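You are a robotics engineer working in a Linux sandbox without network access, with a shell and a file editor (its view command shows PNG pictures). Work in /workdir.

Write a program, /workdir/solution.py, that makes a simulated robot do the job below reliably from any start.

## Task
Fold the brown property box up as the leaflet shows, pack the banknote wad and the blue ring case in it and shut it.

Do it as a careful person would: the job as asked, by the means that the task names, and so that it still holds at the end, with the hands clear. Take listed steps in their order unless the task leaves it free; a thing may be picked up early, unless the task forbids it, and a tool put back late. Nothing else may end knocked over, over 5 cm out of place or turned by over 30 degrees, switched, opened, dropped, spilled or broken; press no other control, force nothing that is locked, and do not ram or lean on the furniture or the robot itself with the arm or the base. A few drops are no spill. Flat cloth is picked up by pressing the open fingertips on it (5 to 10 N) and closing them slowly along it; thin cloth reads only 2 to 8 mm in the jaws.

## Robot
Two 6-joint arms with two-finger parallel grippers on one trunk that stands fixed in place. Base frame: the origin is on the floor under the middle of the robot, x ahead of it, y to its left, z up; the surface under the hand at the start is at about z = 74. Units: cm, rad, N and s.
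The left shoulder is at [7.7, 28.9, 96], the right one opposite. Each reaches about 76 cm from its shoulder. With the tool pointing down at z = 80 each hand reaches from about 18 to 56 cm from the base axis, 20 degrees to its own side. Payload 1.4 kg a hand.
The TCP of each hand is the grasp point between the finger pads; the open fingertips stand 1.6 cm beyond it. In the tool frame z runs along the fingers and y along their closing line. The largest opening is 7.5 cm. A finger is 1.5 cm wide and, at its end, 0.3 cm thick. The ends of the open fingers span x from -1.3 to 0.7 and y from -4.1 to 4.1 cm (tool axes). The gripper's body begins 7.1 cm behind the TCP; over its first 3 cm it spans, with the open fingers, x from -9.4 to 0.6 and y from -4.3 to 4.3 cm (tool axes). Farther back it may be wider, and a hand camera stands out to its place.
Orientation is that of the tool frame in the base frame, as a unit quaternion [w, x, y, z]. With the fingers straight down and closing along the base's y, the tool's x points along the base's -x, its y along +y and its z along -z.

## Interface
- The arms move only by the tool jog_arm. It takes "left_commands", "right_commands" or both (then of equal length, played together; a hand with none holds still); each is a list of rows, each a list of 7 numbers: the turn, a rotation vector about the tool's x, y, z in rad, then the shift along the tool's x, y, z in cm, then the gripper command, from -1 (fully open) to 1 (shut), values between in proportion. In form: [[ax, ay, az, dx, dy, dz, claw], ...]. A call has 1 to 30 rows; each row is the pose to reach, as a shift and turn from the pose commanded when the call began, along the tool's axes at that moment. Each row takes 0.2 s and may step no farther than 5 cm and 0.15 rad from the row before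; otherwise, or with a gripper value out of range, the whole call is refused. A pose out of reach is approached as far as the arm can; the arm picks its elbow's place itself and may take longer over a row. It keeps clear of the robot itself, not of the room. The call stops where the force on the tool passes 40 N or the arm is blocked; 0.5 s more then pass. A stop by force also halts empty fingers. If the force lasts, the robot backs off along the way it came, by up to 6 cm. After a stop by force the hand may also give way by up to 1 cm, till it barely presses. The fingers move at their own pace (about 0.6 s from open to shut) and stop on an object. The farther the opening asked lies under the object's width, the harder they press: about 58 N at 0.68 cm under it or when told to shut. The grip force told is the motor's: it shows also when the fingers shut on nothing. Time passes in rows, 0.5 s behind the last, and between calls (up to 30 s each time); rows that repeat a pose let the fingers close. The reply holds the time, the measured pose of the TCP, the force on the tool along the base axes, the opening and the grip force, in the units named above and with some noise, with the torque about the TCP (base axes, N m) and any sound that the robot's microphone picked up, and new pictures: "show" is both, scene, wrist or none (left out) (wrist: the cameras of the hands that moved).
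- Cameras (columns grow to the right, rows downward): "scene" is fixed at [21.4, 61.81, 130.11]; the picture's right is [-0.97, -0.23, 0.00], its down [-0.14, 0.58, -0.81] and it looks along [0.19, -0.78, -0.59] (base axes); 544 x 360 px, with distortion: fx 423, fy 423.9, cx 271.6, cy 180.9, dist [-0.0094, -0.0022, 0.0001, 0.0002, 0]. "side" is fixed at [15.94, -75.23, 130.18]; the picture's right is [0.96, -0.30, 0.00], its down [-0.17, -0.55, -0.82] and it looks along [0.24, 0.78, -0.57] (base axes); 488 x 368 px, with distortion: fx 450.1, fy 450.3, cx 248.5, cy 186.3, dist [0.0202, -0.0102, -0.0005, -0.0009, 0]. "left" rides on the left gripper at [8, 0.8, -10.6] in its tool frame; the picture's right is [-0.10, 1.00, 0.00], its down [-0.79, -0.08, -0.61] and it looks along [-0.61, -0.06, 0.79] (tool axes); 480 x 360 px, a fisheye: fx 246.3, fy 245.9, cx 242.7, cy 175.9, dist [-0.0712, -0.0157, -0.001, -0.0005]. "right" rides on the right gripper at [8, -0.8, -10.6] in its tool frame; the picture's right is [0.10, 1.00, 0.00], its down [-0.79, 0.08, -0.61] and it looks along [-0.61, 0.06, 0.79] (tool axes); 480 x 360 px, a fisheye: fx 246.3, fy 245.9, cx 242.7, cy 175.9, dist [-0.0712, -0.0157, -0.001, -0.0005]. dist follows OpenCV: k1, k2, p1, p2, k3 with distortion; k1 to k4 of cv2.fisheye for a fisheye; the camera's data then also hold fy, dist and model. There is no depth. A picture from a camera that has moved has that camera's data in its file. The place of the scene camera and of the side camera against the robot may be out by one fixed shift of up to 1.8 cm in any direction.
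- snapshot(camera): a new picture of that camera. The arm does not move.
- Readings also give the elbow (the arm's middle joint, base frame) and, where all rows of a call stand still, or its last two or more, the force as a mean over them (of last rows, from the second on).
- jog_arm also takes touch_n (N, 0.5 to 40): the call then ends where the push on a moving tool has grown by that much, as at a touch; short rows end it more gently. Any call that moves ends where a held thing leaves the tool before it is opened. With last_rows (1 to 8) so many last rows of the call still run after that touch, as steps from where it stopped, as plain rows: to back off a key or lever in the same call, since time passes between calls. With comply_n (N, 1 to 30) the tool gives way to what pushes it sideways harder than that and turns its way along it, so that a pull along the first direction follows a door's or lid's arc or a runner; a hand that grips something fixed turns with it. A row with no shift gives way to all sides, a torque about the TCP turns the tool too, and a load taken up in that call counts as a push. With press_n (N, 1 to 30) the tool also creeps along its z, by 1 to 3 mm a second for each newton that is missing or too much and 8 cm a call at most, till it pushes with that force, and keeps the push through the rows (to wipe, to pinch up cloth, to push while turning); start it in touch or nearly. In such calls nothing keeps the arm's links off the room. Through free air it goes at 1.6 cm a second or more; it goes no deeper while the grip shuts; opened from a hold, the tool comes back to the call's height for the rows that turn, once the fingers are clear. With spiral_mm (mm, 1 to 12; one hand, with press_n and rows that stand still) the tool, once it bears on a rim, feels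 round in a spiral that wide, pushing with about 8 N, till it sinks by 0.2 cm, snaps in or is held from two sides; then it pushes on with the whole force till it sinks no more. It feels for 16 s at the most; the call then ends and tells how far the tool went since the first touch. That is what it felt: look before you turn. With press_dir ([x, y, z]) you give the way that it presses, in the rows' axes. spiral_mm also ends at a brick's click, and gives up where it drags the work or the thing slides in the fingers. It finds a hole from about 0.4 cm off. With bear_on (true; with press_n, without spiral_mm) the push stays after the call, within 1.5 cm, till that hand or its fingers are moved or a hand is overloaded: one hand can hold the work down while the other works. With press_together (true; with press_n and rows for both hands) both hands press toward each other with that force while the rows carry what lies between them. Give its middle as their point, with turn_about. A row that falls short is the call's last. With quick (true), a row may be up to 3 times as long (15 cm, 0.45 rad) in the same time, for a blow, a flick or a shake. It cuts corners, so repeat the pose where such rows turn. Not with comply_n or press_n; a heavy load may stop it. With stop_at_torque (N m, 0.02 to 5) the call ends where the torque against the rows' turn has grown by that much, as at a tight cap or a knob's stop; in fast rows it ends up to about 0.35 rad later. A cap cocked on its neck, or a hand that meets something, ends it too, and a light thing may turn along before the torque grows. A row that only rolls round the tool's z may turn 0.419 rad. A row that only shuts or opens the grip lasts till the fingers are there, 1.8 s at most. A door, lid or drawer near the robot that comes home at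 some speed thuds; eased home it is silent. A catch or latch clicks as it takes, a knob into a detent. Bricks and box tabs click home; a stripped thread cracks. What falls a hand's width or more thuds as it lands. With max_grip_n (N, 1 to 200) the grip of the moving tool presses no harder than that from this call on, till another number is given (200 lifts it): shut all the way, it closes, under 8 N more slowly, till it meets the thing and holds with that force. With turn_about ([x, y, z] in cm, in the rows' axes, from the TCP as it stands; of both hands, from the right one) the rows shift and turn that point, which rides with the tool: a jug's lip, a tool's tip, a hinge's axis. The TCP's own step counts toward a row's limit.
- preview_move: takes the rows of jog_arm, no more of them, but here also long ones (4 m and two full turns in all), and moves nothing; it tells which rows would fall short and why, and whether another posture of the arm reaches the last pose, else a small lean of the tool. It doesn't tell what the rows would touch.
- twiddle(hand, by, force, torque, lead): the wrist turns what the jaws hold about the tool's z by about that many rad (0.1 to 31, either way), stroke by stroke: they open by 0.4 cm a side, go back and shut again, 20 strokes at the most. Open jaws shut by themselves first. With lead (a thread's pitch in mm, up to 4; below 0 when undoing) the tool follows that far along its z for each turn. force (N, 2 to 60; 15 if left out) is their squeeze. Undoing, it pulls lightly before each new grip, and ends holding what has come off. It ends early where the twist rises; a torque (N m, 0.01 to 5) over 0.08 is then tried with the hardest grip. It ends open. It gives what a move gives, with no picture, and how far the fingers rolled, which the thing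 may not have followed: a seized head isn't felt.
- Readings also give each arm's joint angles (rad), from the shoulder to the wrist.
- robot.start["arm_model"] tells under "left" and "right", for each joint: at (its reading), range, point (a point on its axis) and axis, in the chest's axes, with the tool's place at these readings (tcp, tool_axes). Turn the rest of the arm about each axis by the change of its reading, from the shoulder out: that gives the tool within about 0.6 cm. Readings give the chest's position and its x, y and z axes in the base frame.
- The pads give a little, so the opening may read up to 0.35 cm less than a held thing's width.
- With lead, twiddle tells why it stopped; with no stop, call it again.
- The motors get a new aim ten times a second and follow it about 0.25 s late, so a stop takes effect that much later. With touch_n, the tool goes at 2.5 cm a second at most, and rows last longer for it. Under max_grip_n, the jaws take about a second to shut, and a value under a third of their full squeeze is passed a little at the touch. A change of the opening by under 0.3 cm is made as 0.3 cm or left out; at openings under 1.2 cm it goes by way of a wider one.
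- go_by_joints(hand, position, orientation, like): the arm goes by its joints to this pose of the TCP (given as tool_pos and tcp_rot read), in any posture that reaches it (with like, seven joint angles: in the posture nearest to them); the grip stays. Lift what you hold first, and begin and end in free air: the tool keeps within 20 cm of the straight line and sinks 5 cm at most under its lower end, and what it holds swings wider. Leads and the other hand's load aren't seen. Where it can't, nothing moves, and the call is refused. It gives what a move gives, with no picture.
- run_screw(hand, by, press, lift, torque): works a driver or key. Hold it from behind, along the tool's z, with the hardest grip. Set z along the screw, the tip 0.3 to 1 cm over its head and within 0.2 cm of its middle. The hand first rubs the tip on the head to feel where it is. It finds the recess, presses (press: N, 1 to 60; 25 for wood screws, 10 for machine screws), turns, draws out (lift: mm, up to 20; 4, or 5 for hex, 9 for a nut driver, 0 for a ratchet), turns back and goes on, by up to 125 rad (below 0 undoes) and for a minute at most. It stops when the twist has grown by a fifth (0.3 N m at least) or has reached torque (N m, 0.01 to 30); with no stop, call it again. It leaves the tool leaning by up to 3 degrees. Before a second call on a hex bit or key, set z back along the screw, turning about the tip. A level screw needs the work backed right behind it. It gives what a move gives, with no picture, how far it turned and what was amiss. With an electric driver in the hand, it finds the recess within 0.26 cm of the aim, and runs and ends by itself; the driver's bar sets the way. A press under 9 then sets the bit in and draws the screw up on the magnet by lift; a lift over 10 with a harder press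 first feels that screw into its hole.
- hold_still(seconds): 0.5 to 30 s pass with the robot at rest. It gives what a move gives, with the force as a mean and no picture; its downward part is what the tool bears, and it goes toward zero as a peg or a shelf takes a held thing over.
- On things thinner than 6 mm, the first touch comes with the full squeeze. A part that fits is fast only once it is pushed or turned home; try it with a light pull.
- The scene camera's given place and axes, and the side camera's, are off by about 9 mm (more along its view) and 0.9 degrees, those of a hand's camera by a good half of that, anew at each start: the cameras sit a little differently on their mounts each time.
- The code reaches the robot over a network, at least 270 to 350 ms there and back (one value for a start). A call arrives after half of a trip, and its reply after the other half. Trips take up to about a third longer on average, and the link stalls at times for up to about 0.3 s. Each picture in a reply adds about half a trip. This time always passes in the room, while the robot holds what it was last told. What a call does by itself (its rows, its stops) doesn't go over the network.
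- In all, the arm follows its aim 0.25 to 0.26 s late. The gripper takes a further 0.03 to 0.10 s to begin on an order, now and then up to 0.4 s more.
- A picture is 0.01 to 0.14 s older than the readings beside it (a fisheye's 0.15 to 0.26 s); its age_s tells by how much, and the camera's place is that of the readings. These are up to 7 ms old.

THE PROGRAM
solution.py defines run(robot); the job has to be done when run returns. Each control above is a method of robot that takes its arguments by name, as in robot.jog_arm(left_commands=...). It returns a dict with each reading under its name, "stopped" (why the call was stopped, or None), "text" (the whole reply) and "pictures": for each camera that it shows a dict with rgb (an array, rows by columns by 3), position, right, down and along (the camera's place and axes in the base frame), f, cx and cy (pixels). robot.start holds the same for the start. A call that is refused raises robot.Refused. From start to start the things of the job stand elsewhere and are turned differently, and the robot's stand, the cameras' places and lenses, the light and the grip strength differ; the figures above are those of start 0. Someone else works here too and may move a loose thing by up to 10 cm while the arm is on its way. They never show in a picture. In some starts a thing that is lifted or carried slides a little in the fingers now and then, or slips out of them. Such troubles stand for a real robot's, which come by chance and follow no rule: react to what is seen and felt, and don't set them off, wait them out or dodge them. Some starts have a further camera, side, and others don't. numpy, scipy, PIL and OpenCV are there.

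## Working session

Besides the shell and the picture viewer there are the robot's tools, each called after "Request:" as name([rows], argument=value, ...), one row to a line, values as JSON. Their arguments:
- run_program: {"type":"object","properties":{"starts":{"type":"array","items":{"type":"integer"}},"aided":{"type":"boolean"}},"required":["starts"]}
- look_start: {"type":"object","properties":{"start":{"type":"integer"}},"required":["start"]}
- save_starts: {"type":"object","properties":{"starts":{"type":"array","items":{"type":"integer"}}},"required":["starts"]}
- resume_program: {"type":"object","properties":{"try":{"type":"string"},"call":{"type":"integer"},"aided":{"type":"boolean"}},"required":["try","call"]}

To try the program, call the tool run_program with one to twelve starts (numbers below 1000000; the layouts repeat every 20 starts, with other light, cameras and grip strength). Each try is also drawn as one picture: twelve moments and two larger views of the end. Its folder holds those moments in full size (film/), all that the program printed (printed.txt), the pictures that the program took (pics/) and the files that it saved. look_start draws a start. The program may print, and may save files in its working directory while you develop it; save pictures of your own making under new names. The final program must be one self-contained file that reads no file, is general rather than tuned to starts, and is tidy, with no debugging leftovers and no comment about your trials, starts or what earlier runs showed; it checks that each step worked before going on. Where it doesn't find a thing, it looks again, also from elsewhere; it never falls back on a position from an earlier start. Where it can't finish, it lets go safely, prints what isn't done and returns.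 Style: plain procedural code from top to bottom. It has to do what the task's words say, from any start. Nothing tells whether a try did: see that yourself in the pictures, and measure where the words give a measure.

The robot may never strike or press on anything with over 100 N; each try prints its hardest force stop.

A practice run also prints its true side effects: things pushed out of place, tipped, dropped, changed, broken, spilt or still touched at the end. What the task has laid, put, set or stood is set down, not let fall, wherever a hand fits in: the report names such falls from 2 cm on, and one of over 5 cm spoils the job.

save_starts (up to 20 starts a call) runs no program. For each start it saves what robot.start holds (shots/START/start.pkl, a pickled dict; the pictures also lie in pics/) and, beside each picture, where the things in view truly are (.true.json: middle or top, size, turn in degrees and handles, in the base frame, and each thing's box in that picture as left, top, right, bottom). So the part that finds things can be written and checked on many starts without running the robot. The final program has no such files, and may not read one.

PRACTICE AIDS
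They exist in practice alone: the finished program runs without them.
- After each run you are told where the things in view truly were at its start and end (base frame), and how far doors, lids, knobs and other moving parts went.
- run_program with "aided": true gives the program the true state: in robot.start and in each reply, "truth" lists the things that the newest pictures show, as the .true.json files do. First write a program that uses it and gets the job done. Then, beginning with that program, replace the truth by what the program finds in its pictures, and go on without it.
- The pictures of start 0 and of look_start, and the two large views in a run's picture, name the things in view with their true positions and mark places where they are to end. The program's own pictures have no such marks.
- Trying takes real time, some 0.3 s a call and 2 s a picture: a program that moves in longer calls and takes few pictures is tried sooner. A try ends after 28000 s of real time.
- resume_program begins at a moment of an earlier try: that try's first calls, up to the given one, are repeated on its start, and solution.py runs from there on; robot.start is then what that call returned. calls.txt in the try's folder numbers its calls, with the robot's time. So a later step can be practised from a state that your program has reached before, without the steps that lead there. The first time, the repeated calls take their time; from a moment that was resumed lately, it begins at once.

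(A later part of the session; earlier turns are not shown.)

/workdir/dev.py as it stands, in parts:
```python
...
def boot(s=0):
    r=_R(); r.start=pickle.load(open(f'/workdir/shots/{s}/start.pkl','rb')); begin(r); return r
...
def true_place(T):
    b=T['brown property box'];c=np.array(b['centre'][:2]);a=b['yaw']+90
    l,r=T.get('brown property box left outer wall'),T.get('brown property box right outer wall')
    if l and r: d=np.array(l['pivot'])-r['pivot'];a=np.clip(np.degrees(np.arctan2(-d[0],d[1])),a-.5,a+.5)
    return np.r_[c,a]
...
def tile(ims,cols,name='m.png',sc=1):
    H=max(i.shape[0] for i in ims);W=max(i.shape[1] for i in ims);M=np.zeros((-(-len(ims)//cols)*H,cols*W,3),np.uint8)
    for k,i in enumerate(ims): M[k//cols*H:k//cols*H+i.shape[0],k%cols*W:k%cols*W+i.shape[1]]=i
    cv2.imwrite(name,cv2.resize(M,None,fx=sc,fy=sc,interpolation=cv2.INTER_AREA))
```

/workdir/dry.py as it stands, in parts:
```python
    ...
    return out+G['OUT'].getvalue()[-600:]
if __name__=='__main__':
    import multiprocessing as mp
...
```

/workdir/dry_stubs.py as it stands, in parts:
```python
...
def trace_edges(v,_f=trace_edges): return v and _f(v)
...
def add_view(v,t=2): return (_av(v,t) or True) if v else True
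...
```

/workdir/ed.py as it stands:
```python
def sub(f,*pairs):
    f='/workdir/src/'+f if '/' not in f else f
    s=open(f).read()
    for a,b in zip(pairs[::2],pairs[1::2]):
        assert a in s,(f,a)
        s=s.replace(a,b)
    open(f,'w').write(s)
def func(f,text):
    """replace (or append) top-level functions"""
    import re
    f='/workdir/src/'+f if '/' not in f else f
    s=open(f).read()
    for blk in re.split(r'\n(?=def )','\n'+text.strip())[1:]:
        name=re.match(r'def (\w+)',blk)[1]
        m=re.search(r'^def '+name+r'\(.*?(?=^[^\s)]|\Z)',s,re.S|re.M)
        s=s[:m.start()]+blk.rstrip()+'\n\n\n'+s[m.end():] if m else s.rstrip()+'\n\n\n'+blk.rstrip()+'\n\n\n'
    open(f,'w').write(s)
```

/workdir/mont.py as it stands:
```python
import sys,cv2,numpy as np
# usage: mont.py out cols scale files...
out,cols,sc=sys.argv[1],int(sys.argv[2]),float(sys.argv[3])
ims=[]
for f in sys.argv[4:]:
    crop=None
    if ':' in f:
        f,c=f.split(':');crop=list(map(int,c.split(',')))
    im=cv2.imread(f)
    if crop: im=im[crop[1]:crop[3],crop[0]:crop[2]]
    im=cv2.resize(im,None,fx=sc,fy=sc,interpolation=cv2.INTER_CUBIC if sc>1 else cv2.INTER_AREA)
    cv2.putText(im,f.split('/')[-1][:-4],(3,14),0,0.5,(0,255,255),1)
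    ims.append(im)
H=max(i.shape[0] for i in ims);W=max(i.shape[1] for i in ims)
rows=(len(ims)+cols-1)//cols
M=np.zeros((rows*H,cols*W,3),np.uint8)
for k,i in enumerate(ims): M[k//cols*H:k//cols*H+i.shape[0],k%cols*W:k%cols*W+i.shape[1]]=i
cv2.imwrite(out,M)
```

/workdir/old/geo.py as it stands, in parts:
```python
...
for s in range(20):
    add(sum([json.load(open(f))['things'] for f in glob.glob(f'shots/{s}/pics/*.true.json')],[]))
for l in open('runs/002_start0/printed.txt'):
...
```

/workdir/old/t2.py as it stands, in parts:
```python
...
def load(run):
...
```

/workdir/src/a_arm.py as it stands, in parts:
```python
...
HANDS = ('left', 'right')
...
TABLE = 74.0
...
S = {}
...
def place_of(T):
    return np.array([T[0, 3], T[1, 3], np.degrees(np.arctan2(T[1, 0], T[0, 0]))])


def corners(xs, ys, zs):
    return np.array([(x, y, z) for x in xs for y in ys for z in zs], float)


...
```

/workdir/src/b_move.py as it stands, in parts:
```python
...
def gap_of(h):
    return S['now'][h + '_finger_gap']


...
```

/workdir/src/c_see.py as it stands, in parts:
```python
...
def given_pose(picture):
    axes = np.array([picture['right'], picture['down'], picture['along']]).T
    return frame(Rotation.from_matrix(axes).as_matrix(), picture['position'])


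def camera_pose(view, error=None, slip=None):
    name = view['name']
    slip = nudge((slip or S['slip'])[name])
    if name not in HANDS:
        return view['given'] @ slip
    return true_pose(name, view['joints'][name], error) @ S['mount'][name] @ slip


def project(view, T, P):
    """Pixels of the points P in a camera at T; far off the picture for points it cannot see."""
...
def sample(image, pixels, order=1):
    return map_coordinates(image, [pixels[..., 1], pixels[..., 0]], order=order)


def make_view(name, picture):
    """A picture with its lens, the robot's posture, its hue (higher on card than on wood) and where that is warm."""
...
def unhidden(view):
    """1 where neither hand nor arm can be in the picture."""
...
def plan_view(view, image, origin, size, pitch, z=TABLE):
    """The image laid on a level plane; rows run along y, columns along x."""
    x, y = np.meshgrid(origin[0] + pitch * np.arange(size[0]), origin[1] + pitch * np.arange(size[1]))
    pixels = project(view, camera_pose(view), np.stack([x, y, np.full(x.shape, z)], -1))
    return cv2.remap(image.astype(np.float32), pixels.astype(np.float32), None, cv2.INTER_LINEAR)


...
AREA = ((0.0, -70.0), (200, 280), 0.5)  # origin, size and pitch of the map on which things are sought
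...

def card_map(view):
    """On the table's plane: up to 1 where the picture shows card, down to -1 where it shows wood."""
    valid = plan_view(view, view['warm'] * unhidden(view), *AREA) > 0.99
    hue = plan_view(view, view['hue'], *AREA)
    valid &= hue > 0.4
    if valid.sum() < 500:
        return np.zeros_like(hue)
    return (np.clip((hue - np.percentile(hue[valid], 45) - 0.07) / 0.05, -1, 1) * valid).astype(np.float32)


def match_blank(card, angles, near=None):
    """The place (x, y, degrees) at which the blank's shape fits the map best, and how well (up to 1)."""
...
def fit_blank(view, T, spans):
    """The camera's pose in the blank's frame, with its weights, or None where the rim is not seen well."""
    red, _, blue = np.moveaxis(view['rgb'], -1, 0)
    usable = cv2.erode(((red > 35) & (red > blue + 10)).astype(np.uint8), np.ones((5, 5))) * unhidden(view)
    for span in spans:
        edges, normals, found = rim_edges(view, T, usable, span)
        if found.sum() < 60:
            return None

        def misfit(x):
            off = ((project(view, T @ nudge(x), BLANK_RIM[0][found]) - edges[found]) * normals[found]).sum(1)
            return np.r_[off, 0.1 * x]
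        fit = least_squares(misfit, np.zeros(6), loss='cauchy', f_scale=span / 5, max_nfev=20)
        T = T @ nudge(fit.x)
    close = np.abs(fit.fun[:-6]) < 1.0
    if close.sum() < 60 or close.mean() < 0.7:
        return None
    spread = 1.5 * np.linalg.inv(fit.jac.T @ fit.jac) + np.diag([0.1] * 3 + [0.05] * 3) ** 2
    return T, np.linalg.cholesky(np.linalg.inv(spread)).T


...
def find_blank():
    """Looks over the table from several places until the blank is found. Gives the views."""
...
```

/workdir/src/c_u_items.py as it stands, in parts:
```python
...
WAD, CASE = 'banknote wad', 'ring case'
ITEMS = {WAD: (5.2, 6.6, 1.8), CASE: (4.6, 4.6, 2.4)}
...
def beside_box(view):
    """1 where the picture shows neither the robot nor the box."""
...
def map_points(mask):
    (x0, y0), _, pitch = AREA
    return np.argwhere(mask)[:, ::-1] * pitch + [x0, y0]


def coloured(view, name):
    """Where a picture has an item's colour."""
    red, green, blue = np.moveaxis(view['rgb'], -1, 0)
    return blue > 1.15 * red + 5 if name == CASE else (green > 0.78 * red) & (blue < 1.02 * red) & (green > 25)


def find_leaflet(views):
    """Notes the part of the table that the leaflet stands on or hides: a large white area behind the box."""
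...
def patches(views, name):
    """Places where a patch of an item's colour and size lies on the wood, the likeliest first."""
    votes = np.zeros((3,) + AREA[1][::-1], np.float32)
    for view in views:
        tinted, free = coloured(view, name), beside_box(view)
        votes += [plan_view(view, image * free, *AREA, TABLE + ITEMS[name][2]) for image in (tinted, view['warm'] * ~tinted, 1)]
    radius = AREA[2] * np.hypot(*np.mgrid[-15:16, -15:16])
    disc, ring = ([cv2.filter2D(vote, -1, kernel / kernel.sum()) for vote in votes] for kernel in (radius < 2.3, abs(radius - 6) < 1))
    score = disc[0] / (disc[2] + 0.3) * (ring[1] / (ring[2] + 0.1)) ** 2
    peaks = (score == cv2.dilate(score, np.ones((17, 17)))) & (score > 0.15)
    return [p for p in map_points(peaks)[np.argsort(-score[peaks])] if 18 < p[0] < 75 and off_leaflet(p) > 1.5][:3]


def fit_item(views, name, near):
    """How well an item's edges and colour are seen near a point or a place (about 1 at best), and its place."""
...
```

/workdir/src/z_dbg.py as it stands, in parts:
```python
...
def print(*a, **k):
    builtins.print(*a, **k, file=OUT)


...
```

View /workdir/runs/072_start34/film.png

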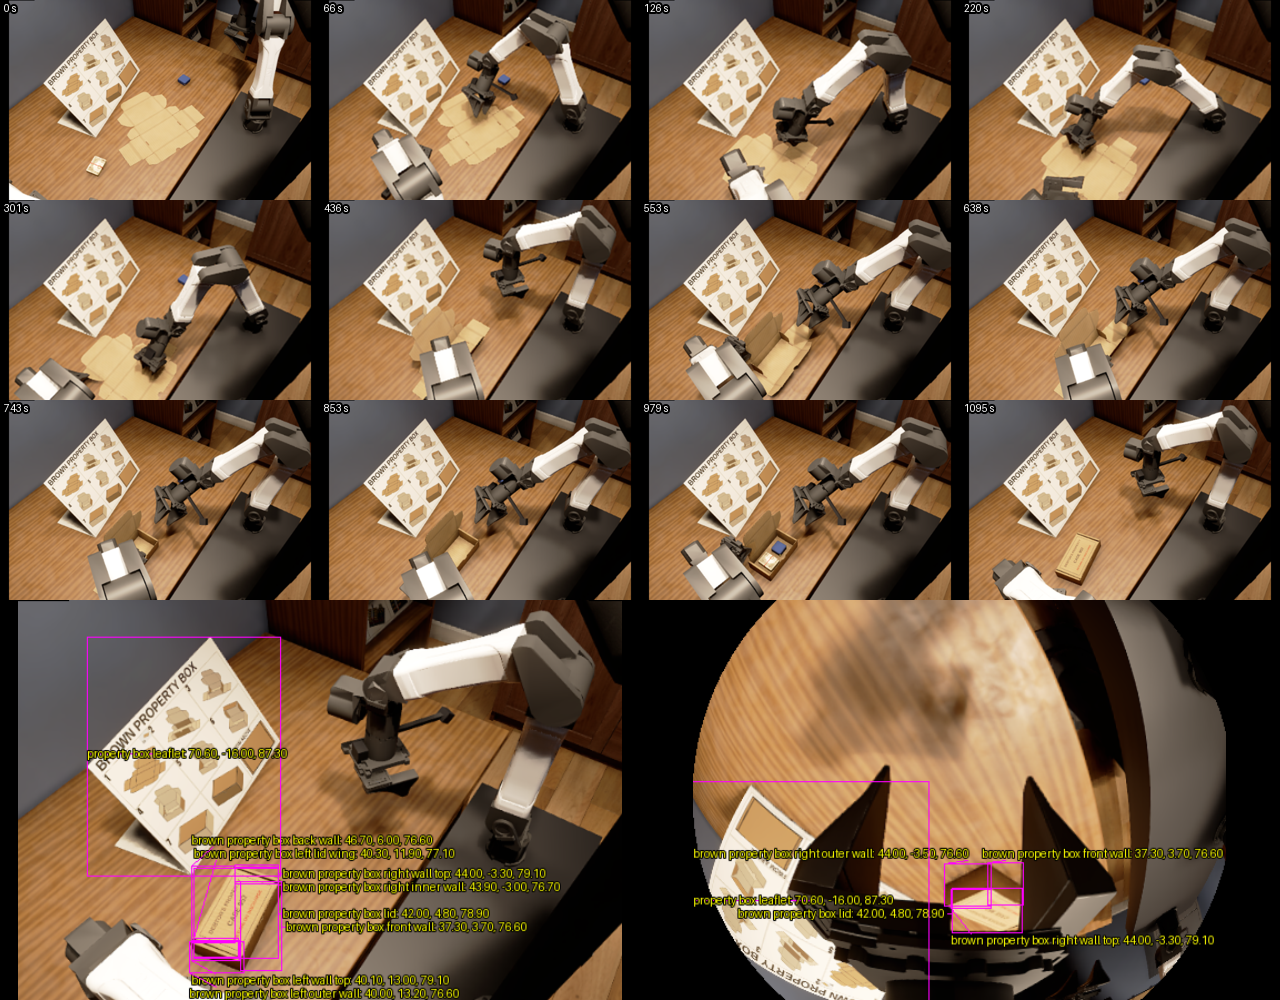

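```bash
cd /workdir && export OMP_NUM_THREADS=1 OPENBLAS_NUM_THREADS=1; head -32 runs/072_start22/out.txt | cut -c1-170; echo; head -14 runs/072_start30/out.txt | cut -c1-170; ls runs/072_start30/pics | head -24 | tr '\n' ' '
```

```text
[0] == before lay_out box [42.1, -11.2, 74.1] y-25 t0 
[10] blank 0.53 [ 45. -11. -25.]
[10] calibrate 6 0.27 [ 43.06 -10.91 -24.85] {'right': 2, 'left': 2}
[10] item banknote wad [ 71. -70.] [ 71.43 -68.78 -59.6 ] 0.66 0.92 [ 13.33 -81.98 -49.6 ]
[10] item banknote wad [70.5 28.5] [70.9  28.02 -1.68] 0.64 0.96 [12.8  14.82  8.32]
[10] item banknote wad [ 45.5 -48. ] [ 44.34 -46.04  12.6 ] 0.62 1.0 [-13.76 -59.24  22.6 ]
[16] item banknote wad [ 71. -70.] [ 71.18 -69.   -67.46] 0.59 0.92 [ 13.08 -82.2  -57.46]
[16] item banknote wad [71.  28.5] [69.81 27.82  8.39] 0.68 1.0 [11.71 14.62 18.39]
[16] item banknote wad [ 63.5 -46. ] [ 63.83 -46.8   -1.48] 0.58 0.72 [  5.73 -60.     8.52]
[22] item banknote wad [ 70.5 -70. ] [ 69.5  -69.68  48.88] 0.66 0.92 [ 11.4  -82.88  58.88]
[22] item banknote wad [ 64.  -44.5] [ 63.79 -45.52  -1.78] 0.59 0.8 [  5.69 -58.72   8.22]
[22] item banknote wad [72. 29.] [69.76 28.24 21.28] 0.63 1.0 [11.66 15.04 31.28]
[28] item banknote wad [ 64.5 -45. ] [ 64.36 -44.56   7.64] 0.58 1.0 [  6.26 -57.76  17.64]
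[28] item banknote wad [ 72. -70.] [ 72.03 -69.34  45.83] 0.6 0.92 [ 13.93 -82.54  55.83]
[28] item banknote wad [70.5 29.5] [71.29 29.83 36.4 ] 0.53 0.88 [13.19 16.63 46.4 ]
[34] item banknote wad [ 72. -70.] [ 71.42 -68.95  32.16] 0.6 1.0 [ 13.32 -82.15  42.16]
[34] item banknote wad [ 65.5 -44.5] [ 64.28 -44.08  11.04] 0.57 1.0 [  6.18 -57.28  21.04]
[34] item banknote wad [ 32.5 -21. ] [ 30.82 -20.12 -30.53] 0.37 0.76 [-27.28 -33.32 -20.53]
Trying to find the things: the banknote wad was not found.
[34] find_item:1074 < lay_out:1397
[34] == before recover 
[34] == before lay_out 
[46] blank 0.62 [ 43. -11. -25.]
[46] calibrate 5 0.42 [ 42.92 -10.91 -24.86] {'right': 2, 'left': 2}
[46] item banknote wad [ 71. -70.] [ 71.48 -68.96 -64.28] 0.61 1.0 [ 13.38 -82.16 -54.28]
[46] item banknote wad [ 46.5 -48. ] [ 44.92 -46.48 -12.43] 0.62 1.0 [-13.18 -59.68  -2.43]
[46] item banknote wad [70.5 28.5] [70.85 27.92 -1.44] 0.66 0.96 [12.75 14.72  8.56]
[52] item banknote wad [ 71. -70.] [ 71.1  -69.62  33.23] 0.61 0.96 [ 13.   -82.82  43.23]
[52] item banknote wad [71.  28.5] [70.31 28.04 14.44] 0.72 1.0 [12.21 14.84 24.44]
[52] item banknote wad [ 63.5 -46. ] [ 63.67 -46.21 -89.9 ] 0.68 0.84 [  5.57 -59.41 -79.9 ]
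[52] item ring case [ 56.5 -42.5] [ 56.28 -43.52 -19.9 ] 0.82 0.96 [ 0.38  0.68 -0.9 ]
[52] item ring case [ 53.  -35.5] [ 53.64 -37.38 -20.11] 0.73 0.6 [-2.26  6.82 -1.11]

[0] == before lay_out box [40.6, -7.8, 74.1] y-18 t0 
[10] blank 0.48 [ 42.5  -6.  -15. ]
[10] calibrate 6 0.23 [ 40.95  -6.86 -18.  ] {'right': 2, 'left': 2}
[10] item banknote wad [ 38. -53.] [ 37.32 -52.52  -3.84] 0.58 0.96 [-13.48 -73.42  76.16]
[10] item banknote wad [ 40. -42.] [ 37.87 -42.89  35.79] 0.41 1.0 [-12.93 -63.79 -64.21]
[10] item banknote wad [ 44.5 -19. ] [ 43.58 -19.63 -17.43] 0.44 1.0 [ -7.22 -40.53  62.57]
[16] item banknote wad [ 43.5 -19. ] [ 43.5  -19.53 -17.87] 0.33 1.0 [ -7.3  -40.43  62.13]
[16] item banknote wad [ 61.  -39.5] [ 62.28 -38.66  16.44] 0.51 0.88 [ 11.48 -59.56 -83.56]
[16] item banknote wad [69.5 55.5] [69.42 56.32 45.19] 0.21 0.8 [ 18.62  35.42 -54.81]
[22] item banknote wad [ 40.  -42.5] [ 42.   -41.86  -0.56] 0.63 1.0 [ -8.8  -62.76  79.44]
[22] item banknote wad [ 44. -19.] [ 43.41 -19.61 -17.09] 0.35 1.0 [ -7.39 -40.51  62.91]
[22] item banknote wad [ 61.  -39.5] [ 62.05 -38.76  16.83] 0.48 0.92 [ 11.25 -59.66 -83.17]
[28] item banknote wad [ 60.5 -39. ] [ 60.55 -38.27   1.14] 0.57 1.0 [  9.75 -59.17  81.14]
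[28] item banknote wad [74.  57.5] [72.73 58.02 28.28] 0.28 1.0 [ 21.93  37.12 -71.72]
000_left.json 000_left.png 000_right.json 000_right.png 000_scene.json 000_scene.png 000_side.json 000_side.png 002_scene.json 002_scene.png 003_right.json 003_right.png 004_left.json 004_left.png 005_side.json 005_side.png 007_scene.json 007_scene.png 008_right.json 008_right.png 009_left.json 009_left.png 010_side.json 010_side.png 
```

```bash
cd /workdir && python3 mont.py m.png 4 0.62 runs/072_start22/pics/{007_scene,008_right,009_left,010_side}.png runs/072_start30/pics/{007_scene,008_right,009_left,010_side}.png
```

```text
(no output)
```

View /workdir/m.png

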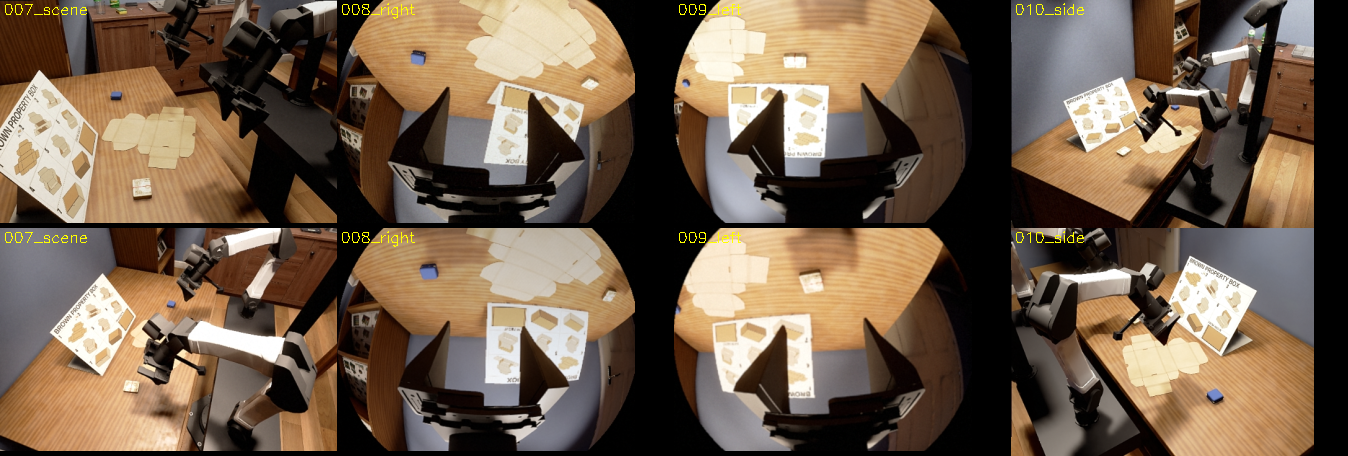

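```bash
cd /workdir && export OMP_NUM_THREADS=1 OPENBLAS_NUM_THREADS=1; cat > mkfind.py <<'E'
# caches the views and state with which each run sought the items: cache/find_RUN.pkl
from dev import *
import glob,os
os.makedirs('cache',exist_ok=True)
for run in sorted(glob.glob('runs/*')):
    name=run.split('/')[1]
    if name<'069' or name.startswith('070') or os.path.exists(f'cache/find_{name}.pkl') or not os.path.exists(run+'/log.pkl'): continue
    L=pickle.load(open(run+'/log.pkl','rb'))
    if not os.path.exists(run+'/pics/000_left.png'): continue
    first=[i for i,e in enumerate(L) if 'S' in e and 'leaflet' in pickle.loads(e['S'])]
    if not first or first[0]<5: continue
    views=[];T={}
    for i,e in enumerate(L[:first[0]]):
        for n in e['pics']:
            f=f'{run}/pics/{i+1:03d}_{n}.png';S.update(pickle.loads(e['S']));c=json.load(open(f[:-3]+'json'));c['rgb']=cv2.imread(f)[...,::-1]
            v=make_view(n,c);views.append({**{k:x for k,x in v.items() if k not in('rgb','hue','warm')},'file':f})
        T.update({t['name']:t for t in e.get('truth') or []})
    for e in L[:60]:
        for t in e.get('truth') or []: T.setdefault(t['name'],t)
    pickle.dump((views,pickle.loads(L[first[0]]['S']),T),open(f'cache/find_{name}.pkl','wb'));print(name,len(views),[k for k in T if 'box' not in k or 'leaf' in k])
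E
python3 mkfind.py; cat >> dev.py <<'E'
def revive(v):
    c=json.load(open(v['file'][:-3]+'json'));c['rgb']=cv2.imread(v['file'])[...,::-1]
    return {**make_view(v['name'],c),**v}
def find_case(f):
    views,st,T=pickle.load(open(f,'rb'));S.clear();S.update(st);return [revive(v) for v in views],T
E
cat > _t.py <<'E'
from dev import *
ims=[]
for s in (22,30):
    views,T=find_case(f'cache/find_072_start{s}.pkl')
    for v in views[4:7]:
        im=np.clip(plan_view(v,v['rgb'],*AREA),0,255).astype(np.uint8)[...,::-1].copy()
        red, green, blue = np.moveaxis(v['rgb'], -1, 0)
        white = coloured(v, WAD) & (blue > 0.75 * red) & (green > 0.8 * np.average(green, weights=v['warm'] + 1e-6))
        ims.append(im.copy());im[plan_view(v,white,*AREA)>.5]=(0,255,0)
        for p in S['leaflet'][:-1:7]: im[int((p[1]+70)*2),int(p[0]*2)]=(0,0,255)
        ims.append(im)
tile(ims,6)
E
python3 _t.py
```

```text
069_start1 8 ['banknote wad', 'blue ring case']
069_start13 8 ['banknote wad', 'blue ring case']
069_start15 8 ['banknote wad', 'blue ring case']
069_start2 8 ['banknote wad', 'blue ring case']
069_start5 8 ['banknote wad', 'blue ring case']
069_start7 8 ['banknote wad', 'blue ring case']
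071_start0 8 ['banknote wad', 'blue ring case']
071_start12 8 ['banknote wad', 'blue ring case']
071_start15 8 ['banknote wad', 'blue ring case']
071_start16 8 ['banknote wad', 'blue ring case']
071_start3 8 ['banknote wad', 'blue ring case']
071_start4 8 ['banknote wad', 'blue ring case']
071_start6 8 ['banknote wad', 'blue ring case']
071_start8 8 ['banknote wad', 'blue ring case']
072_start22 8 ['banknote wad', 'blue ring case']
072_start25 8 ['banknote wad', 'blue ring case']
072_start29 8 ['banknote wad', 'blue ring case', 'property box leaflet']
072_start30 8 ['banknote wad', 'blue ring case']
072_start31 8 ['banknote wad', 'blue ring case']
072_start34 8 ['banknote wad', 'blue ring case']
```

View /workdir/m.png

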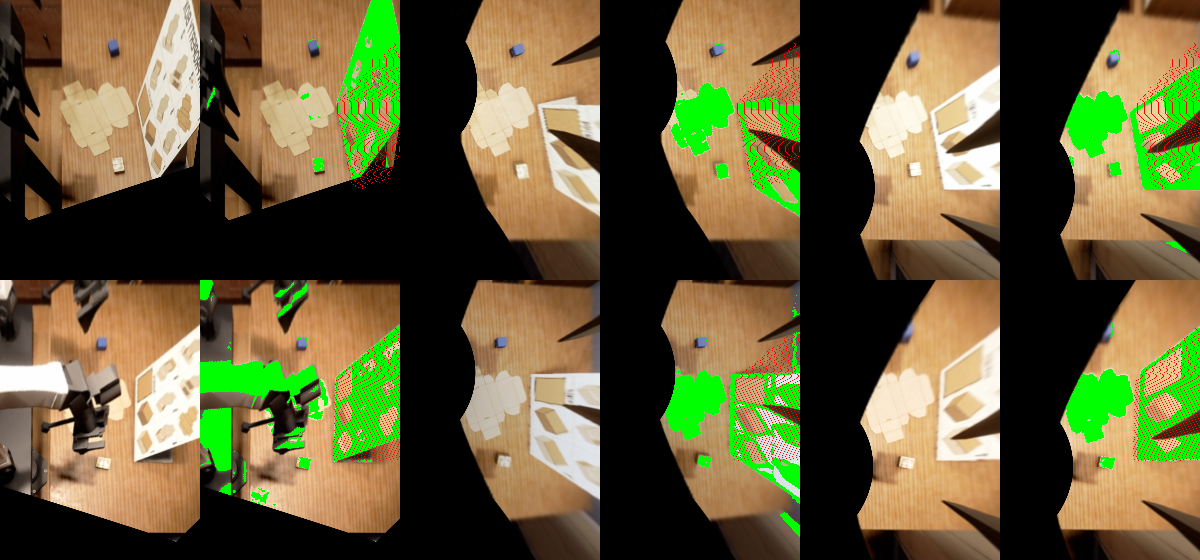

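```bash
cd /workdir && export OMP_NUM_THREADS=1 OPENBLAS_NUM_THREADS=1; cat > _t.py <<'E'
from dev import *
import glob
R={WAD:[],CASE:[]}
for f in sorted(glob.glob('cache/find_*')):
    views,T=find_case(f)
    off=place_of(S['box'])[:2]-T['brown property box']['centre'][:2]
    for v in views:
        free=beside_box(v);P=camera_pose(v)
        valid = plan_view(v, v['warm'] * free, *AREA) > 0.99; hue = plan_view(v, v['hue'], *AREA); valid &= hue > 0.4
        wood=np.median(hue[valid]); wood2=np.median(v['hue'][(v['warm']*free>0)&(v['hue']>.4)])
        for name,key in ((WAD,WAD),(CASE,'blue ring case')):
            c=np.r_[T[key]['centre'][:2]+off,TABLE+ITEMS[name][2]]
            top=project(v,P,c+corners(*[np.linspace(-1.3,1.3,7)]*2,(0,)));a=np.linspace(0,6.28,40);ring=project(v,P,c+6*np.c_[np.cos(a),np.sin(a),0*a])
            if sample(free,top,0).min()==0: continue
            ring=ring[sample(free,ring,0)>0]
            ft=lambda px:[np.median(sample(i,px)) for i in (v['hue'],v['rgb'][...,1]/(v['rgb'][...,0]+1),v['rgb'][...,2]/(v['rgb'][...,0]+1))]
            R[name].append(ft(top)+ft(ring)+[wood,wood2])
for n in R:
    A=np.array(R[n]);A=np.c_[A,A[:,0]-A[:,3],A[:,2]-A[:,5],A[:,0]-A[:,6],A[:,3]-A[:,6],A[:,3]-A[:,7]]
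    print(n,len(A),'top hue g/r b/r | ring hue g/r b/r | wood wood2 | dhue db/r top-wood ring-wood ring-wood2');print(np.percentile(A,[0,3,50,97,100],axis=0))
E
python3 _t.py
```

```text
banknote wad 120 top hue g/r b/r | ring hue g/r b/r | wood wood2 | dhue db/r top-wood ring-wood ring-wood2
[[ 0.65  0.75  0.51  0.53  0.61  0.3   0.57  0.57 -0.   -0.02  0.05 -0.08 -0.08]
 [ 0.72  0.81  0.56  0.56  0.65  0.33  0.57  0.58  0.05  0.08  0.08 -0.02 -0.03]
 [ 0.86  0.92  0.81  0.62  0.72  0.46  0.61  0.62  0.24  0.38  0.26  0.02  0.01]
 [ 0.97  0.99  0.95  0.71  0.8   0.57  0.67  0.67  0.31  0.48  0.33  0.06  0.07]
 [ 1.    1.01  0.99  0.77  0.84  0.59  0.68  0.69  0.33  0.5   0.35  0.09  0.1 ]]
ring case 123 top hue g/r b/r | ring hue g/r b/r | wood wood2 | dhue db/r top-wood ring-wood ring-wood2
[[-0.02  0.3   0.45  0.23  0.54  0.28  0.57  0.57 -0.63 -0.02 -0.62 -0.34 -0.35]
 [ 0.27  0.93  1.19  0.57  0.65  0.32  0.57  0.58 -0.23  0.74 -0.33 -0.03 -0.03]
 [ 1.4   1.11  1.6   0.62  0.71  0.44  0.61  0.61  0.77  1.16  0.78  0.01  0.  ]
 [ 3.07  1.24  2.23  0.73  0.82  0.64  0.67  0.67  2.46  1.71  2.47  0.09  0.09]
 [ 3.87  1.28  2.58  0.78  0.86  0.7   0.68  0.69  3.11  2.11  3.2   0.12  0.11]]
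```

Request:
save_starts(starts=[40,41,42,43,44,45,46,47,48,49,50,51,52,53,54,55,56,57,58,59])

```text
shots/40: start.pkl, pics/000_scene.true.json, pics/000_right.true.json, pics/000_left.true.json, pics/000_side.true.json
shots/41: start.pkl, pics/000_scene.true.json, pics/000_right.true.json, pics/000_left.true.json, pics/000_side.true.json
shots/42: start.pkl, pics/000_scene.true.json, pics/000_right.true.json, pics/000_left.true.json, pics/000_side.true.json
shots/43: start.pkl, pics/000_scene.true.json, pics/000_right.true.json, pics/000_left.true.json, pics/000_side.true.json
shots/44: start.pkl, pics/000_scene.true.json, pics/000_right.true.json, pics/000_left.true.json, pics/000_side.true.json
shots/45: start.pkl, pics/000_scene.true.json, pics/000_right.true.json, pics/000_left.true.json, pics/000_side.true.json
shots/46: start.pkl, pics/000_scene.true.json, pics/000_right.true.json, pics/000_left.true.json, pics/000_side.true.json
shots/47: start.pkl, pics/000_scene.true.json, pics/000_right.true.json, pics/000_left.true.json, pics/000_side.true.json
shots/48: start.pkl, pics/000_scene.true.json, pics/000_right.true.json, pics/000_left.true.json, pics/000_side.true.json
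shots/49: start.pkl, pics/000_scene.true.json, pics/000_right.true.json, pics/000_left.true.json, pics/000_side.true.json
shots/50: start.pkl, pics/000_scene.true.json, pics/000_right.true.json, pics/000_left.true.json, pics/000_side.true.json
shots/51: start.pkl, pics/000_scene.true.json, pics/000_right.true.json, pics/000_left.true.json, pics/000_side.true.json
shots/52: start.pkl, pics/000_scene.true.json, pics/000_right.true.json, pics/000_left.true.json, pics/000_side.true.json
shots/53: start.pkl, pics/000_scene.true.json, pics/000_right.true.json, pics/000_left.true.json, pics/000_side.true.json
shots/54: start.pkl, pics/000_scene.true.json, pics/000_right.true.json, pics/000_left.true.json, pics/000_side.true.json
shots/55: start.pkl, pics/000_scene.true.json, pics/000_right.true.json, pics/000_left.true.json, pics/000_side.true.json
shots/56: start.pkl, pics/000_scene.true.json, pics/000_right.true.json, pics/000_left.true.json, pics/000_side.true.json
shots/57: start.pkl, pics/000_scene.true.json, pics/000_right.true.json, pics/000_left.true.json, pics/000_side.true.json
shots/58: start.pkl, pics/000_scene.true.json, pics/000_right.true.json, pics/000_left.true.json, pics/000_side.true.json
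shots/59: start.pkl, pics/000_scene.true.json, pics/000_right.true.json, pics/000_left.true.json, pics/000_side.true.json
```

```bash
cd /workdir && export OMP_NUM_THREADS=1 OPENBLAS_NUM_THREADS=1; cat > _e.py <<'E'
from ed import *
func('c_see.py','''
def make_view(name, picture):
    """A picture with its lens, the robot's posture, its hue (higher on card than on wood) and where that is warm."""
    rgb = cv2.GaussianBlur(np.asarray(picture['rgb'], np.float32), (0, 0), 0.7)
    red, green, blue = np.moveaxis(rgb, -1, 0)
    hue = (green - blue / 2) / (np.abs(red - blue / 2) + 3)
    warm = (red - blue > 25) & (red - blue > 0.17 * red)
    return dict(name=name, given=given_pose(picture), fisheye=picture.get('model') == 'fisheye',
                dist=np.r_[picture.get('dist', []), np.zeros(5)], centre=np.array([picture['cx'], picture['cy']]),
                focal=np.array([picture['f'], picture.get('fy', picture['f'])]),
                joints={h: joints(h) for h in HANDS}, gaps={h: gap_of(h) for h in HANDS}, rgb=rgb, hue=hue,
                wood=np.percentile(np.r_[hue[warm & (hue > 0.4)], 0.6], 40), warm=cv2.erode(warm.astype(np.uint8), np.ones((3, 3))))
''')
func('c_u_items.py','''
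def coloured(view, name):
    """Where a picture has an item's colour: blue, or much paler than the wood."""
    red, green, blue = np.moveaxis(view['rgb'], -1, 0)
    bluish = blue > 1.15 * red + 5
    return bluish if name == CASE else (view['hue'] > view['wood'] + 0.13) & (green > 25) & ~bluish
''')
E
python3 _e.py; cat > tfind.py <<'E'
from dev import *
import dev,glob,multiprocessing as mp
def one(f):
    out=[];dev.note=lambda *a:None;dev.item_error=lambda *a:0
    if 'cache' in f: views,T=find_case(f)
    else:
        r=boot(int(f.split('/')[1]));dev.survey=lambda k:[]
        T={t['name']:t for g in glob.glob(f+'/pics/*.true.json') for t in (lambda j:j if isinstance(j,list) else j['things'])(json.load(open(g)))}
        try: views=find_blank()
        except Failed: return f+' no blank '+str(len(S['views']))+str(list(r.start['pictures']))
    off=place_of(S['box'])[:2]-T['brown property box']['centre'][:2]
    find_leaflet(views);views=[trace_edges(v) for v in views];s=f'{f[-14:]:15} leaf {S["leaflet"][:,0].min():.0f}'
    for name,key in ((WAD,WAD),(CASE,'blue ring case')):
        fits=[fit_item(views,name,p) for p in patches(views,name)]
        s+=' | '+' '.join(f'{sc:.2f}'+('*' if key in T and np.hypot(*pl[:2]-off-T[key]['centre'][:2])<1.5 else '') for sc,pl in fits)
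    return s
if __name__=='__main__':
    for o in mp.Pool(2).imap(one,[f for a in sys.argv[1:] for f in sorted(glob.glob(a))]): print(o,flush=True)
E
time python3 tfind.py 'cache/find_*'
```

```text
069_start1.pkl  leaf 63 | 1.15* 0.50 0.48 | 1.07*
69_start13.pkl  leaf 59 | 1.17* 0.57 0.51 | 1.09*
69_start15.pkl  leaf 54 | 1.13* 0.65 0.67 | 1.14*
069_start2.pkl  leaf 68 | 1.18* 0.58 | 1.13*
069_start5.pkl  leaf 52 | 1.01* 0.60 0.78 | 1.04*
069_start7.pkl  leaf 72 | 1.17* 0.67 0.66 | 1.12*
071_start0.pkl  leaf 56 | 1.14* 0.64 0.71 | 1.10*
71_start12.pkl  leaf 54 | 1.18* 0.66 0.76 | 1.12*
71_start15.pkl  leaf 54 | 1.18* 0.80 0.59 | 1.13*
71_start16.pkl  leaf 76 | 1.17* 0.70 0.73 | 1.12*
071_start3.pkl  leaf 53 | 1.17* 0.69 0.81 | 1.14*
071_start4.pkl  leaf 64 | 1.18* 0.45 0.81 | 1.11*
071_start6.pkl  leaf 59 | 1.13* 0.61 0.77 | 1.13*
071_start8.pkl  leaf 68 | 1.17* | 1.14*
72_start22.pkl  leaf 68 | 0.99* 0.62 0.88 | 1.02* 0.82
72_start25.pkl  leaf 52 | 1.06* 0.88 0.84 | 1.10*
72_start29.pkl  leaf 62 | 1.15* 0.70 0.71 | 1.12*
72_start30.pkl  leaf 67 | 1.00* 0.52 0.57 | 0.98*
72_start31.pkl  leaf 60 | 1.17* 0.78 | 1.08*
72_start34.pkl  leaf 57 | 1.16* 0.65 0.79 | 1.13*
real	0m23.331s
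user	0m44.065s
sys	0m1.029s
```

```bash
cd /workdir && export OMP_NUM_THREADS=1 OPENBLAS_NUM_THREADS=1; cat > _e.py <<'E'
from ed import *
sub('c_u_items.py',"""    return [p for p in map_points(peaks)""","""    S['score'] = score  # dev
    return [p for p in map_points(peaks)""")
sub('./tfind.py',"fits=[fit_item(views,name,p) for p in patches(views,name)]","fits=[fit_item(views,name,p)+(S['score'][int((p[1]+70)*2),int(p[0]*2)],) for p in patches(views,name)]","f'{sc:.2f}'+","f'{sc:.2f}/{ps:.2f}'+","else '') for sc,pl in fits)","else str(pl[:2].round().astype(int)) if sc>.84 else '') for sc,pl,ps in fits[:2])")
E
python3 _e.py; python3 tfind.py 'cache/find_072*' 'shots/[45]?'
```

```text
72_start22.pkl  leaf 68 | 0.99/0.69* 0.62/0.25 | 1.02/0.46* 0.82/0.22
72_start25.pkl  leaf 52 | 1.06/0.53* 0.88/0.19[ 71 -51] | 1.10/0.68*
72_start29.pkl  leaf 62 | 1.15/0.90* 0.70/0.30 | 1.12/0.75*
72_start30.pkl  leaf 67 | 1.00/0.67* 0.52/0.56 | 0.98/0.60*
72_start31.pkl  leaf 60 | 1.17/0.89* 0.78/0.16 | 1.08/0.70*
72_start34.pkl  leaf 57 | 1.16/0.91* 0.65/0.28 | 1.13/0.67*
shots/40        leaf 56 | 1.17/0.82* 0.69/0.17 | 1.04/0.73*
shots/41        leaf 63 | 1.16/0.83* 0.53/0.23 | 1.10/0.71*
shots/42        leaf 68 | 1.12/0.82* 0.54/0.49 | 1.08/0.56*
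shots/43        leaf 54 | 1.07/0.52* 0.68/0.36 | 0.98/0.72*
shots/44        leaf 64 | 1.17/0.87* 0.52/0.24 | 1.09/0.61*
shots/45        leaf 52 | 1.14/0.78* 0.73/0.28 | 1.05/0.74*
shots/46        leaf 58 | 0.96/0.70* 0.67/0.32 | 0.94/0.61*
shots/47 no blank 1['scene', 'right', 'left', 'side']
shots/48        leaf 68 | 1.01/0.62* 0.67/0.34 | 1.10/0.67*
shots/49        leaf 62 | 1.06/0.47* 0.82/0.35 | 1.12/0.61*
shots/50        leaf 66 | 1.16/0.79* 0.38/0.22 | 1.09/0.68*
shots/51        leaf 60 | 1.15/0.69* 0.62/0.28 | 1.06/0.68*
shots/52        leaf 54 | 1.17/0.83* 0.69/0.31 | 1.09/0.69*
shots/53        leaf 59 | 1.14/0.81* 0.63/0.37 | 1.06/0.75*
shots/54 no blank 1['scene', 'right', 'left', 'side']
shots/55        leaf 54 | 1.17/0.82* 0.45/0.25 | 1.10/0.66*
shots/56        leaf 76 | 1.16/0.82* 0.72/0.28 | 1.11/0.62*
shots/57        leaf 68 | 1.17/0.85* 0.63/0.21 | 1.11/0.65*
shots/58        leaf 57 | 1.05/0.82* 0.47/0.30 | 0.93/0.58*
shots/59        leaf 58 | 1.15/0.66* 0.77/0.20 | 1.06/0.60*
```

```bash
cd /workdir && python3 mont.py m.png 4 0.55 shots/47/pics/000_{scene,right,left,side}.png shots/54/pics/000_{scene,right,left,side}.png
```

```text
(no output)
```

View /workdir/m.png

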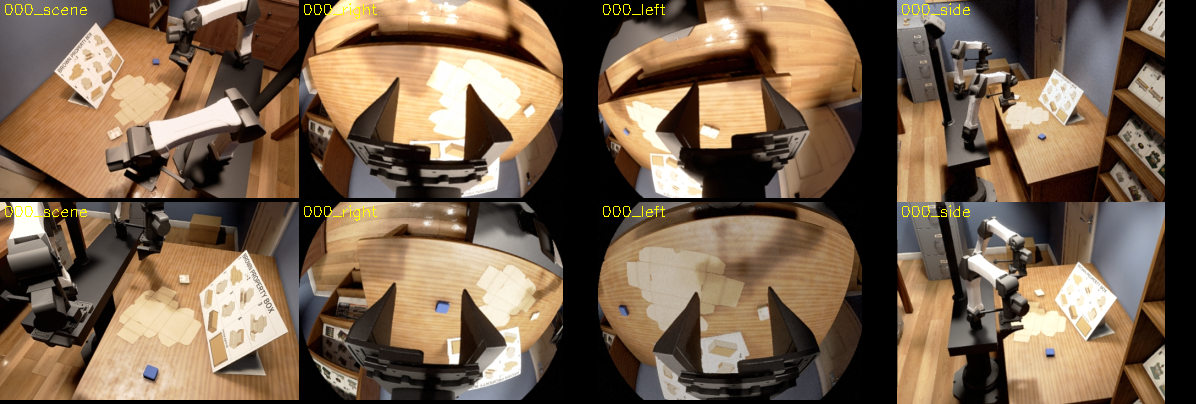

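```bash
cd /workdir && export OMP_NUM_THREADS=1 OPENBLAS_NUM_THREADS=1; cat > tblank.py <<'E'
from dev import *
import dev,glob,multiprocessing as mp
def one(f):
    dev.note=lambda *a:None
    r=boot(int(f.split('/')[1]))
    T={t['name']:t for g in glob.glob(f+'/pics/*.true.json') for t in (lambda j:j if isinstance(j,list) else j['things'])(json.load(open(g)))}
    views = [make_view(name, picture) for name, picture in S['now']['pictures'].items()]
    cards = np.array([card_map(view) for view in views])
    score, place = match_blank(cards.sum(0) / np.maximum((cards != 0).sum(0), 1).astype(np.float32), range(-180, 180, 5))
    s=f'{f} {score:.2f} {(place-true_place(T)).round()}'
    for v,c in zip(views,cards):
        S['places'], S['views'] = [place], []
        sc,rough=match_blank(c, place[2] + np.arange(-36, 37, 3), place)
        ok=add_view(v,9)
        s+=f' | {v["name"][:2]} {sc:.2f} '+('ok' if ok else f'NO {(rough-place).round()}')
    return s
if __name__=='__main__':
    for o in mp.Pool(2).imap(one,[f for a in sys.argv[1:] for f in sorted(glob.glob(a))]): print(o,flush=True)
E
python3 tblank.py 'shots/[45]?'
```

```text
shots/40 0.73 [-0. -2.  1.] | sc 0.71 ok | ri 0.65 ok | le 0.69 ok | si 0.79 ok
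shots/41 0.59 [2. 1. 2.] | sc 0.69 ok | ri 0.57 ok | le 0.68 ok | si 0.74 ok
shots/42 0.58 [-1. -3.  0.] | sc 0.81 ok | ri 0.52 ok | le 0.11 ok | si 0.67 ok
shots/43 0.68 [ 1. -1.  1.] | sc 0.85 ok | ri 0.52 NO [ 0. -1.  9.] | le 0.59 ok | si 0.53 ok
shots/44 0.64 [-2.  1. -2.] | sc 0.74 ok | ri 0.65 ok | le 0.81 ok | si 0.63 ok
shots/45 0.51 [ 1. -2.  1.] | sc 0.50 ok | ri 0.56 ok | le 0.60 ok | si 0.45 ok
shots/46 0.69 [-0. -1.  1.] | sc 0.74 ok | ri 0.61 ok | le 0.24 NO [  2.  12. -15.] | si 0.76 ok
shots/47 0.54 [ 2. -1.  2.] | sc 0.76 ok | ri 0.17 NO [-12.   0.  27.] | le 0.12 NO [  6.  -1. -36.] | si 0.13 NO [-12.   0. -18.]
shots/48 0.67 [ 0. -1.  0.] | sc 0.79 ok | ri 0.18 NO [  4.   8. -27.] | le 0.43 ok | si 0.73 ok
shots/49 0.68 [-1. -0. -1.] | sc 0.79 ok | ri 0.59 ok | le 0.64 ok | si 0.17 NO [  0.   8. -24.]
shots/50 0.68 [-1. -1. -2.] | sc 0.86 ok | ri 0.51 ok | le 0.64 ok | si 0.80 ok
shots/51 0.68 [0. 1. 1.] | sc 0.87 ok | ri 0.55 ok | le 0.75 ok | si 0.67 ok
shots/52 0.69 [-1.  0. -1.] | sc 0.55 ok | ri 0.61 ok | le 0.61 ok | si 0.61 ok
shots/53 0.65 [-1. -0. -0.] | sc 0.83 ok | ri 0.62 ok | le 0.58 ok | si 0.66 ok
shots/54 0.40 [ 1. -0. -1.] | sc 0.49 ok | ri 0.18 NO [-5. -4. -9.] | le 0.31 NO [-10.   6.  24.] | si 0.10 NO [-4.  8.  0.]
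shots/55 0.61 [-0. -0. -4.] | sc 0.66 ok | ri 0.66 ok | le 0.24 ok | si 0.77 ok
shots/56 0.68 [ 0. -1.  3.] | sc 0.75 ok | ri 0.55 ok | le 0.22 ok | si 0.90 ok
shots/57 0.64 [-2. -2.  2.] | sc 0.72 ok | ri 0.52 ok | le 0.49 ok | si 0.81 ok
shots/58 0.49 [-0.  1. -2.] | sc 0.44 ok | ri 0.49 ok | le 0.21 NO [ -5.   2. -18.] | si 0.47 ok
shots/59 0.58 [-2. -0.  1.] | sc 0.74 ok | ri 0.37 ok | le 0.22 ok | si 0.16 NO [-4.  7. 15.]
```

```bash
cd /workdir && export OMP_NUM_THREADS=1 OPENBLAS_NUM_THREADS=1; cat > _t.py <<'E'
from dev import *
import glob
ims=[]
for s,ns in ((54,('scene','right','left','side')),(47,('right','side')),(58,('scene',))):
    r=boot(s)
    for n in ns:
        v=make_view(n,S['now']['pictures'][n])
        ims.append([np.clip(plan_view(v,v['rgb'],*AREA),0,255).astype(np.uint8)[...,::-1],cv2.applyColorMap(np.clip((plan_view(v,v['hue'],*AREA)-.45)*600,0,255).astype(np.uint8),cv2.COLORMAP_JET),cv2.cvtColor((card_map(v)*127+128).astype(np.uint8),cv2.COLOR_GRAY2BGR)])
tile([i[k][50:190,:170] for k in range(3) for i in ims],7)
E
python3 _t.py
```

```text
(no output)
```

View /workdir/m.png

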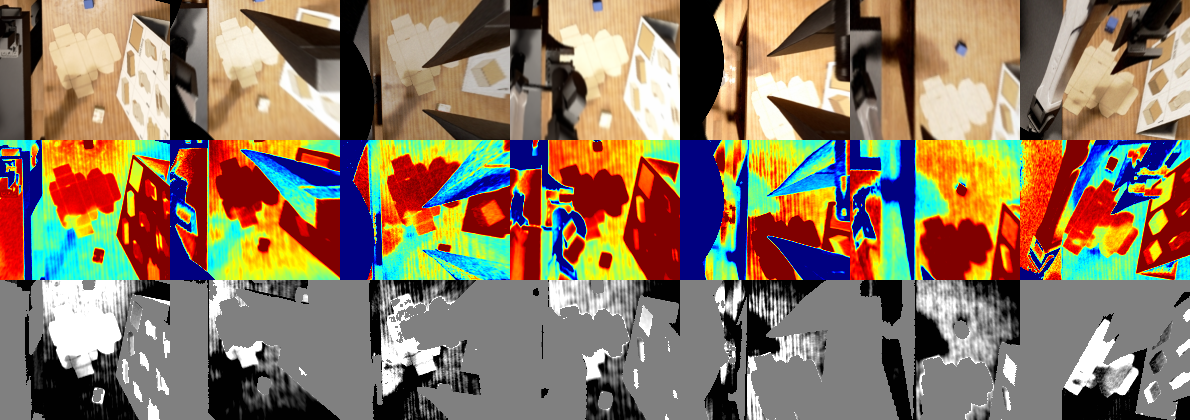

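```bash
cd /workdir && export OMP_NUM_THREADS=1 OPENBLAS_NUM_THREADS=1; cat > _e.py <<'E'
from ed import *
func('c_see.py','''
def card_map(view):
    """On the table's plane: up to 1 where the picture shows card, down to -1 where it shows wood."""
    hue = plan_view(view, view['hue'], *AREA)
    valid = (plan_view(view, (view['warm'] | (view['rgb'][..., 0] > 150)) * unhidden(view), *AREA) > 0.99) & (hue > 0.4)
    hue[~valid] = 1
    wood = cv2.morphologyEx(cv2.blur(hue, (7, 7)), cv2.MORPH_OPEN, np.ones((57, 57)))
    return (np.clip((hue - np.minimum(wood, view['wood'] + 0.1) - 0.09) / 0.05, -1, 1) * valid).astype(np.float32)
''')
sub('c_see.py',"((red > 35) & (red > blue + 10)).astype","((red > 35) & (red > blue + 10) | (red > 200)).astype")
sub('./tblank.py',"""        s+=f' | {v["name"][:2]} {sc:.2f} '+('ok' if ok else f'NO {(rough-place).round()}')""","""        if not ok: s+=f' | {v["name"][:2]} {sc:.2f} NO {(rough-place).round()}'""")
E
python3 _e.py; python3 tblank.py 'shots/[45]?' 'shots/?' 'shots/1?' | paste - - | sed 's/shots.//g'
```

```text
40 0.69 [-0. -2.  1.]	41 0.61 [1. 0. 2.]
42 0.72 [-0. -1.  0.]	43 0.61 [ 1. -1.  1.] | si 0.27 NO [ 8. -8. 12.]
44 0.70 [-2.  1. -2.]	45 0.42 [43. -9. 56.] | sc 0.24 NO [ -8.  -9. -27.] | ri 0.15 NO [ -7.   6. -12.] | le 0.28 NO [ 0.  0. -6.] | si 0.45 NO [-0. -1.  3.]
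46 0.69 [-0. -0.  1.]	47 0.63 [-1.  0.  2.]
48 0.71 [ 0. -1.  0.]	49 0.77 [-0. -0. -1.]
50 0.75 [-1. -1. -2.]	51 0.70 [0. 1. 1.]
52 0.67 [-0.  0. -1.]	53 0.59 [-1. -1.  5.]
54 0.55 [ 0. -3. -1.]	55 0.60 [-0.  0. -4.]
56 0.70 [ 0. -1.  3.]	57 0.64 [-2. -2.  2.]
58 0.51 [-0.  1. -2.] | sc 0.17 NO [  0. -12. -21.]	59 0.73 [0. 1. 1.] | si 0.17 NO [ 0.  1. 18.]
0 0.74 [-1. -1.  1.]	1 0.63 [ 1.  1. -3.]
2 0.67 [ 1. -1.  0.]	3 0.67 [-0. -1.  1.]
4 0.67 [-1. -1. -2.]	5 0.47 [ 1. -3.  6.]
6 0.57 [0. 0. 1.]	7 0.64 [ 0.  1. -3.]
8 0.57 [-0. -3.  0.]	9 0.55 [-1. -1.  4.] | le 0.47 NO [ 2. -6. 33.]
10 0.72 [-1. -0. -2.]	11 0.56 [ 1. -9. 31.] | le 0.48 NO [-1. -2.  0.]
12 0.63 [-0. -2. -1.]	13 0.46 [ 0. -2. -0.]
14 0.65 [-1. -0.  4.]	15 0.62 [-1.  0. -4.]
16 0.67 [-3.  0.  3.]	17 0.64 [-0. -0. -3.]
18 0.73 [-0.  0. -2.]	19 0.74 [1. 0. 1.]
```

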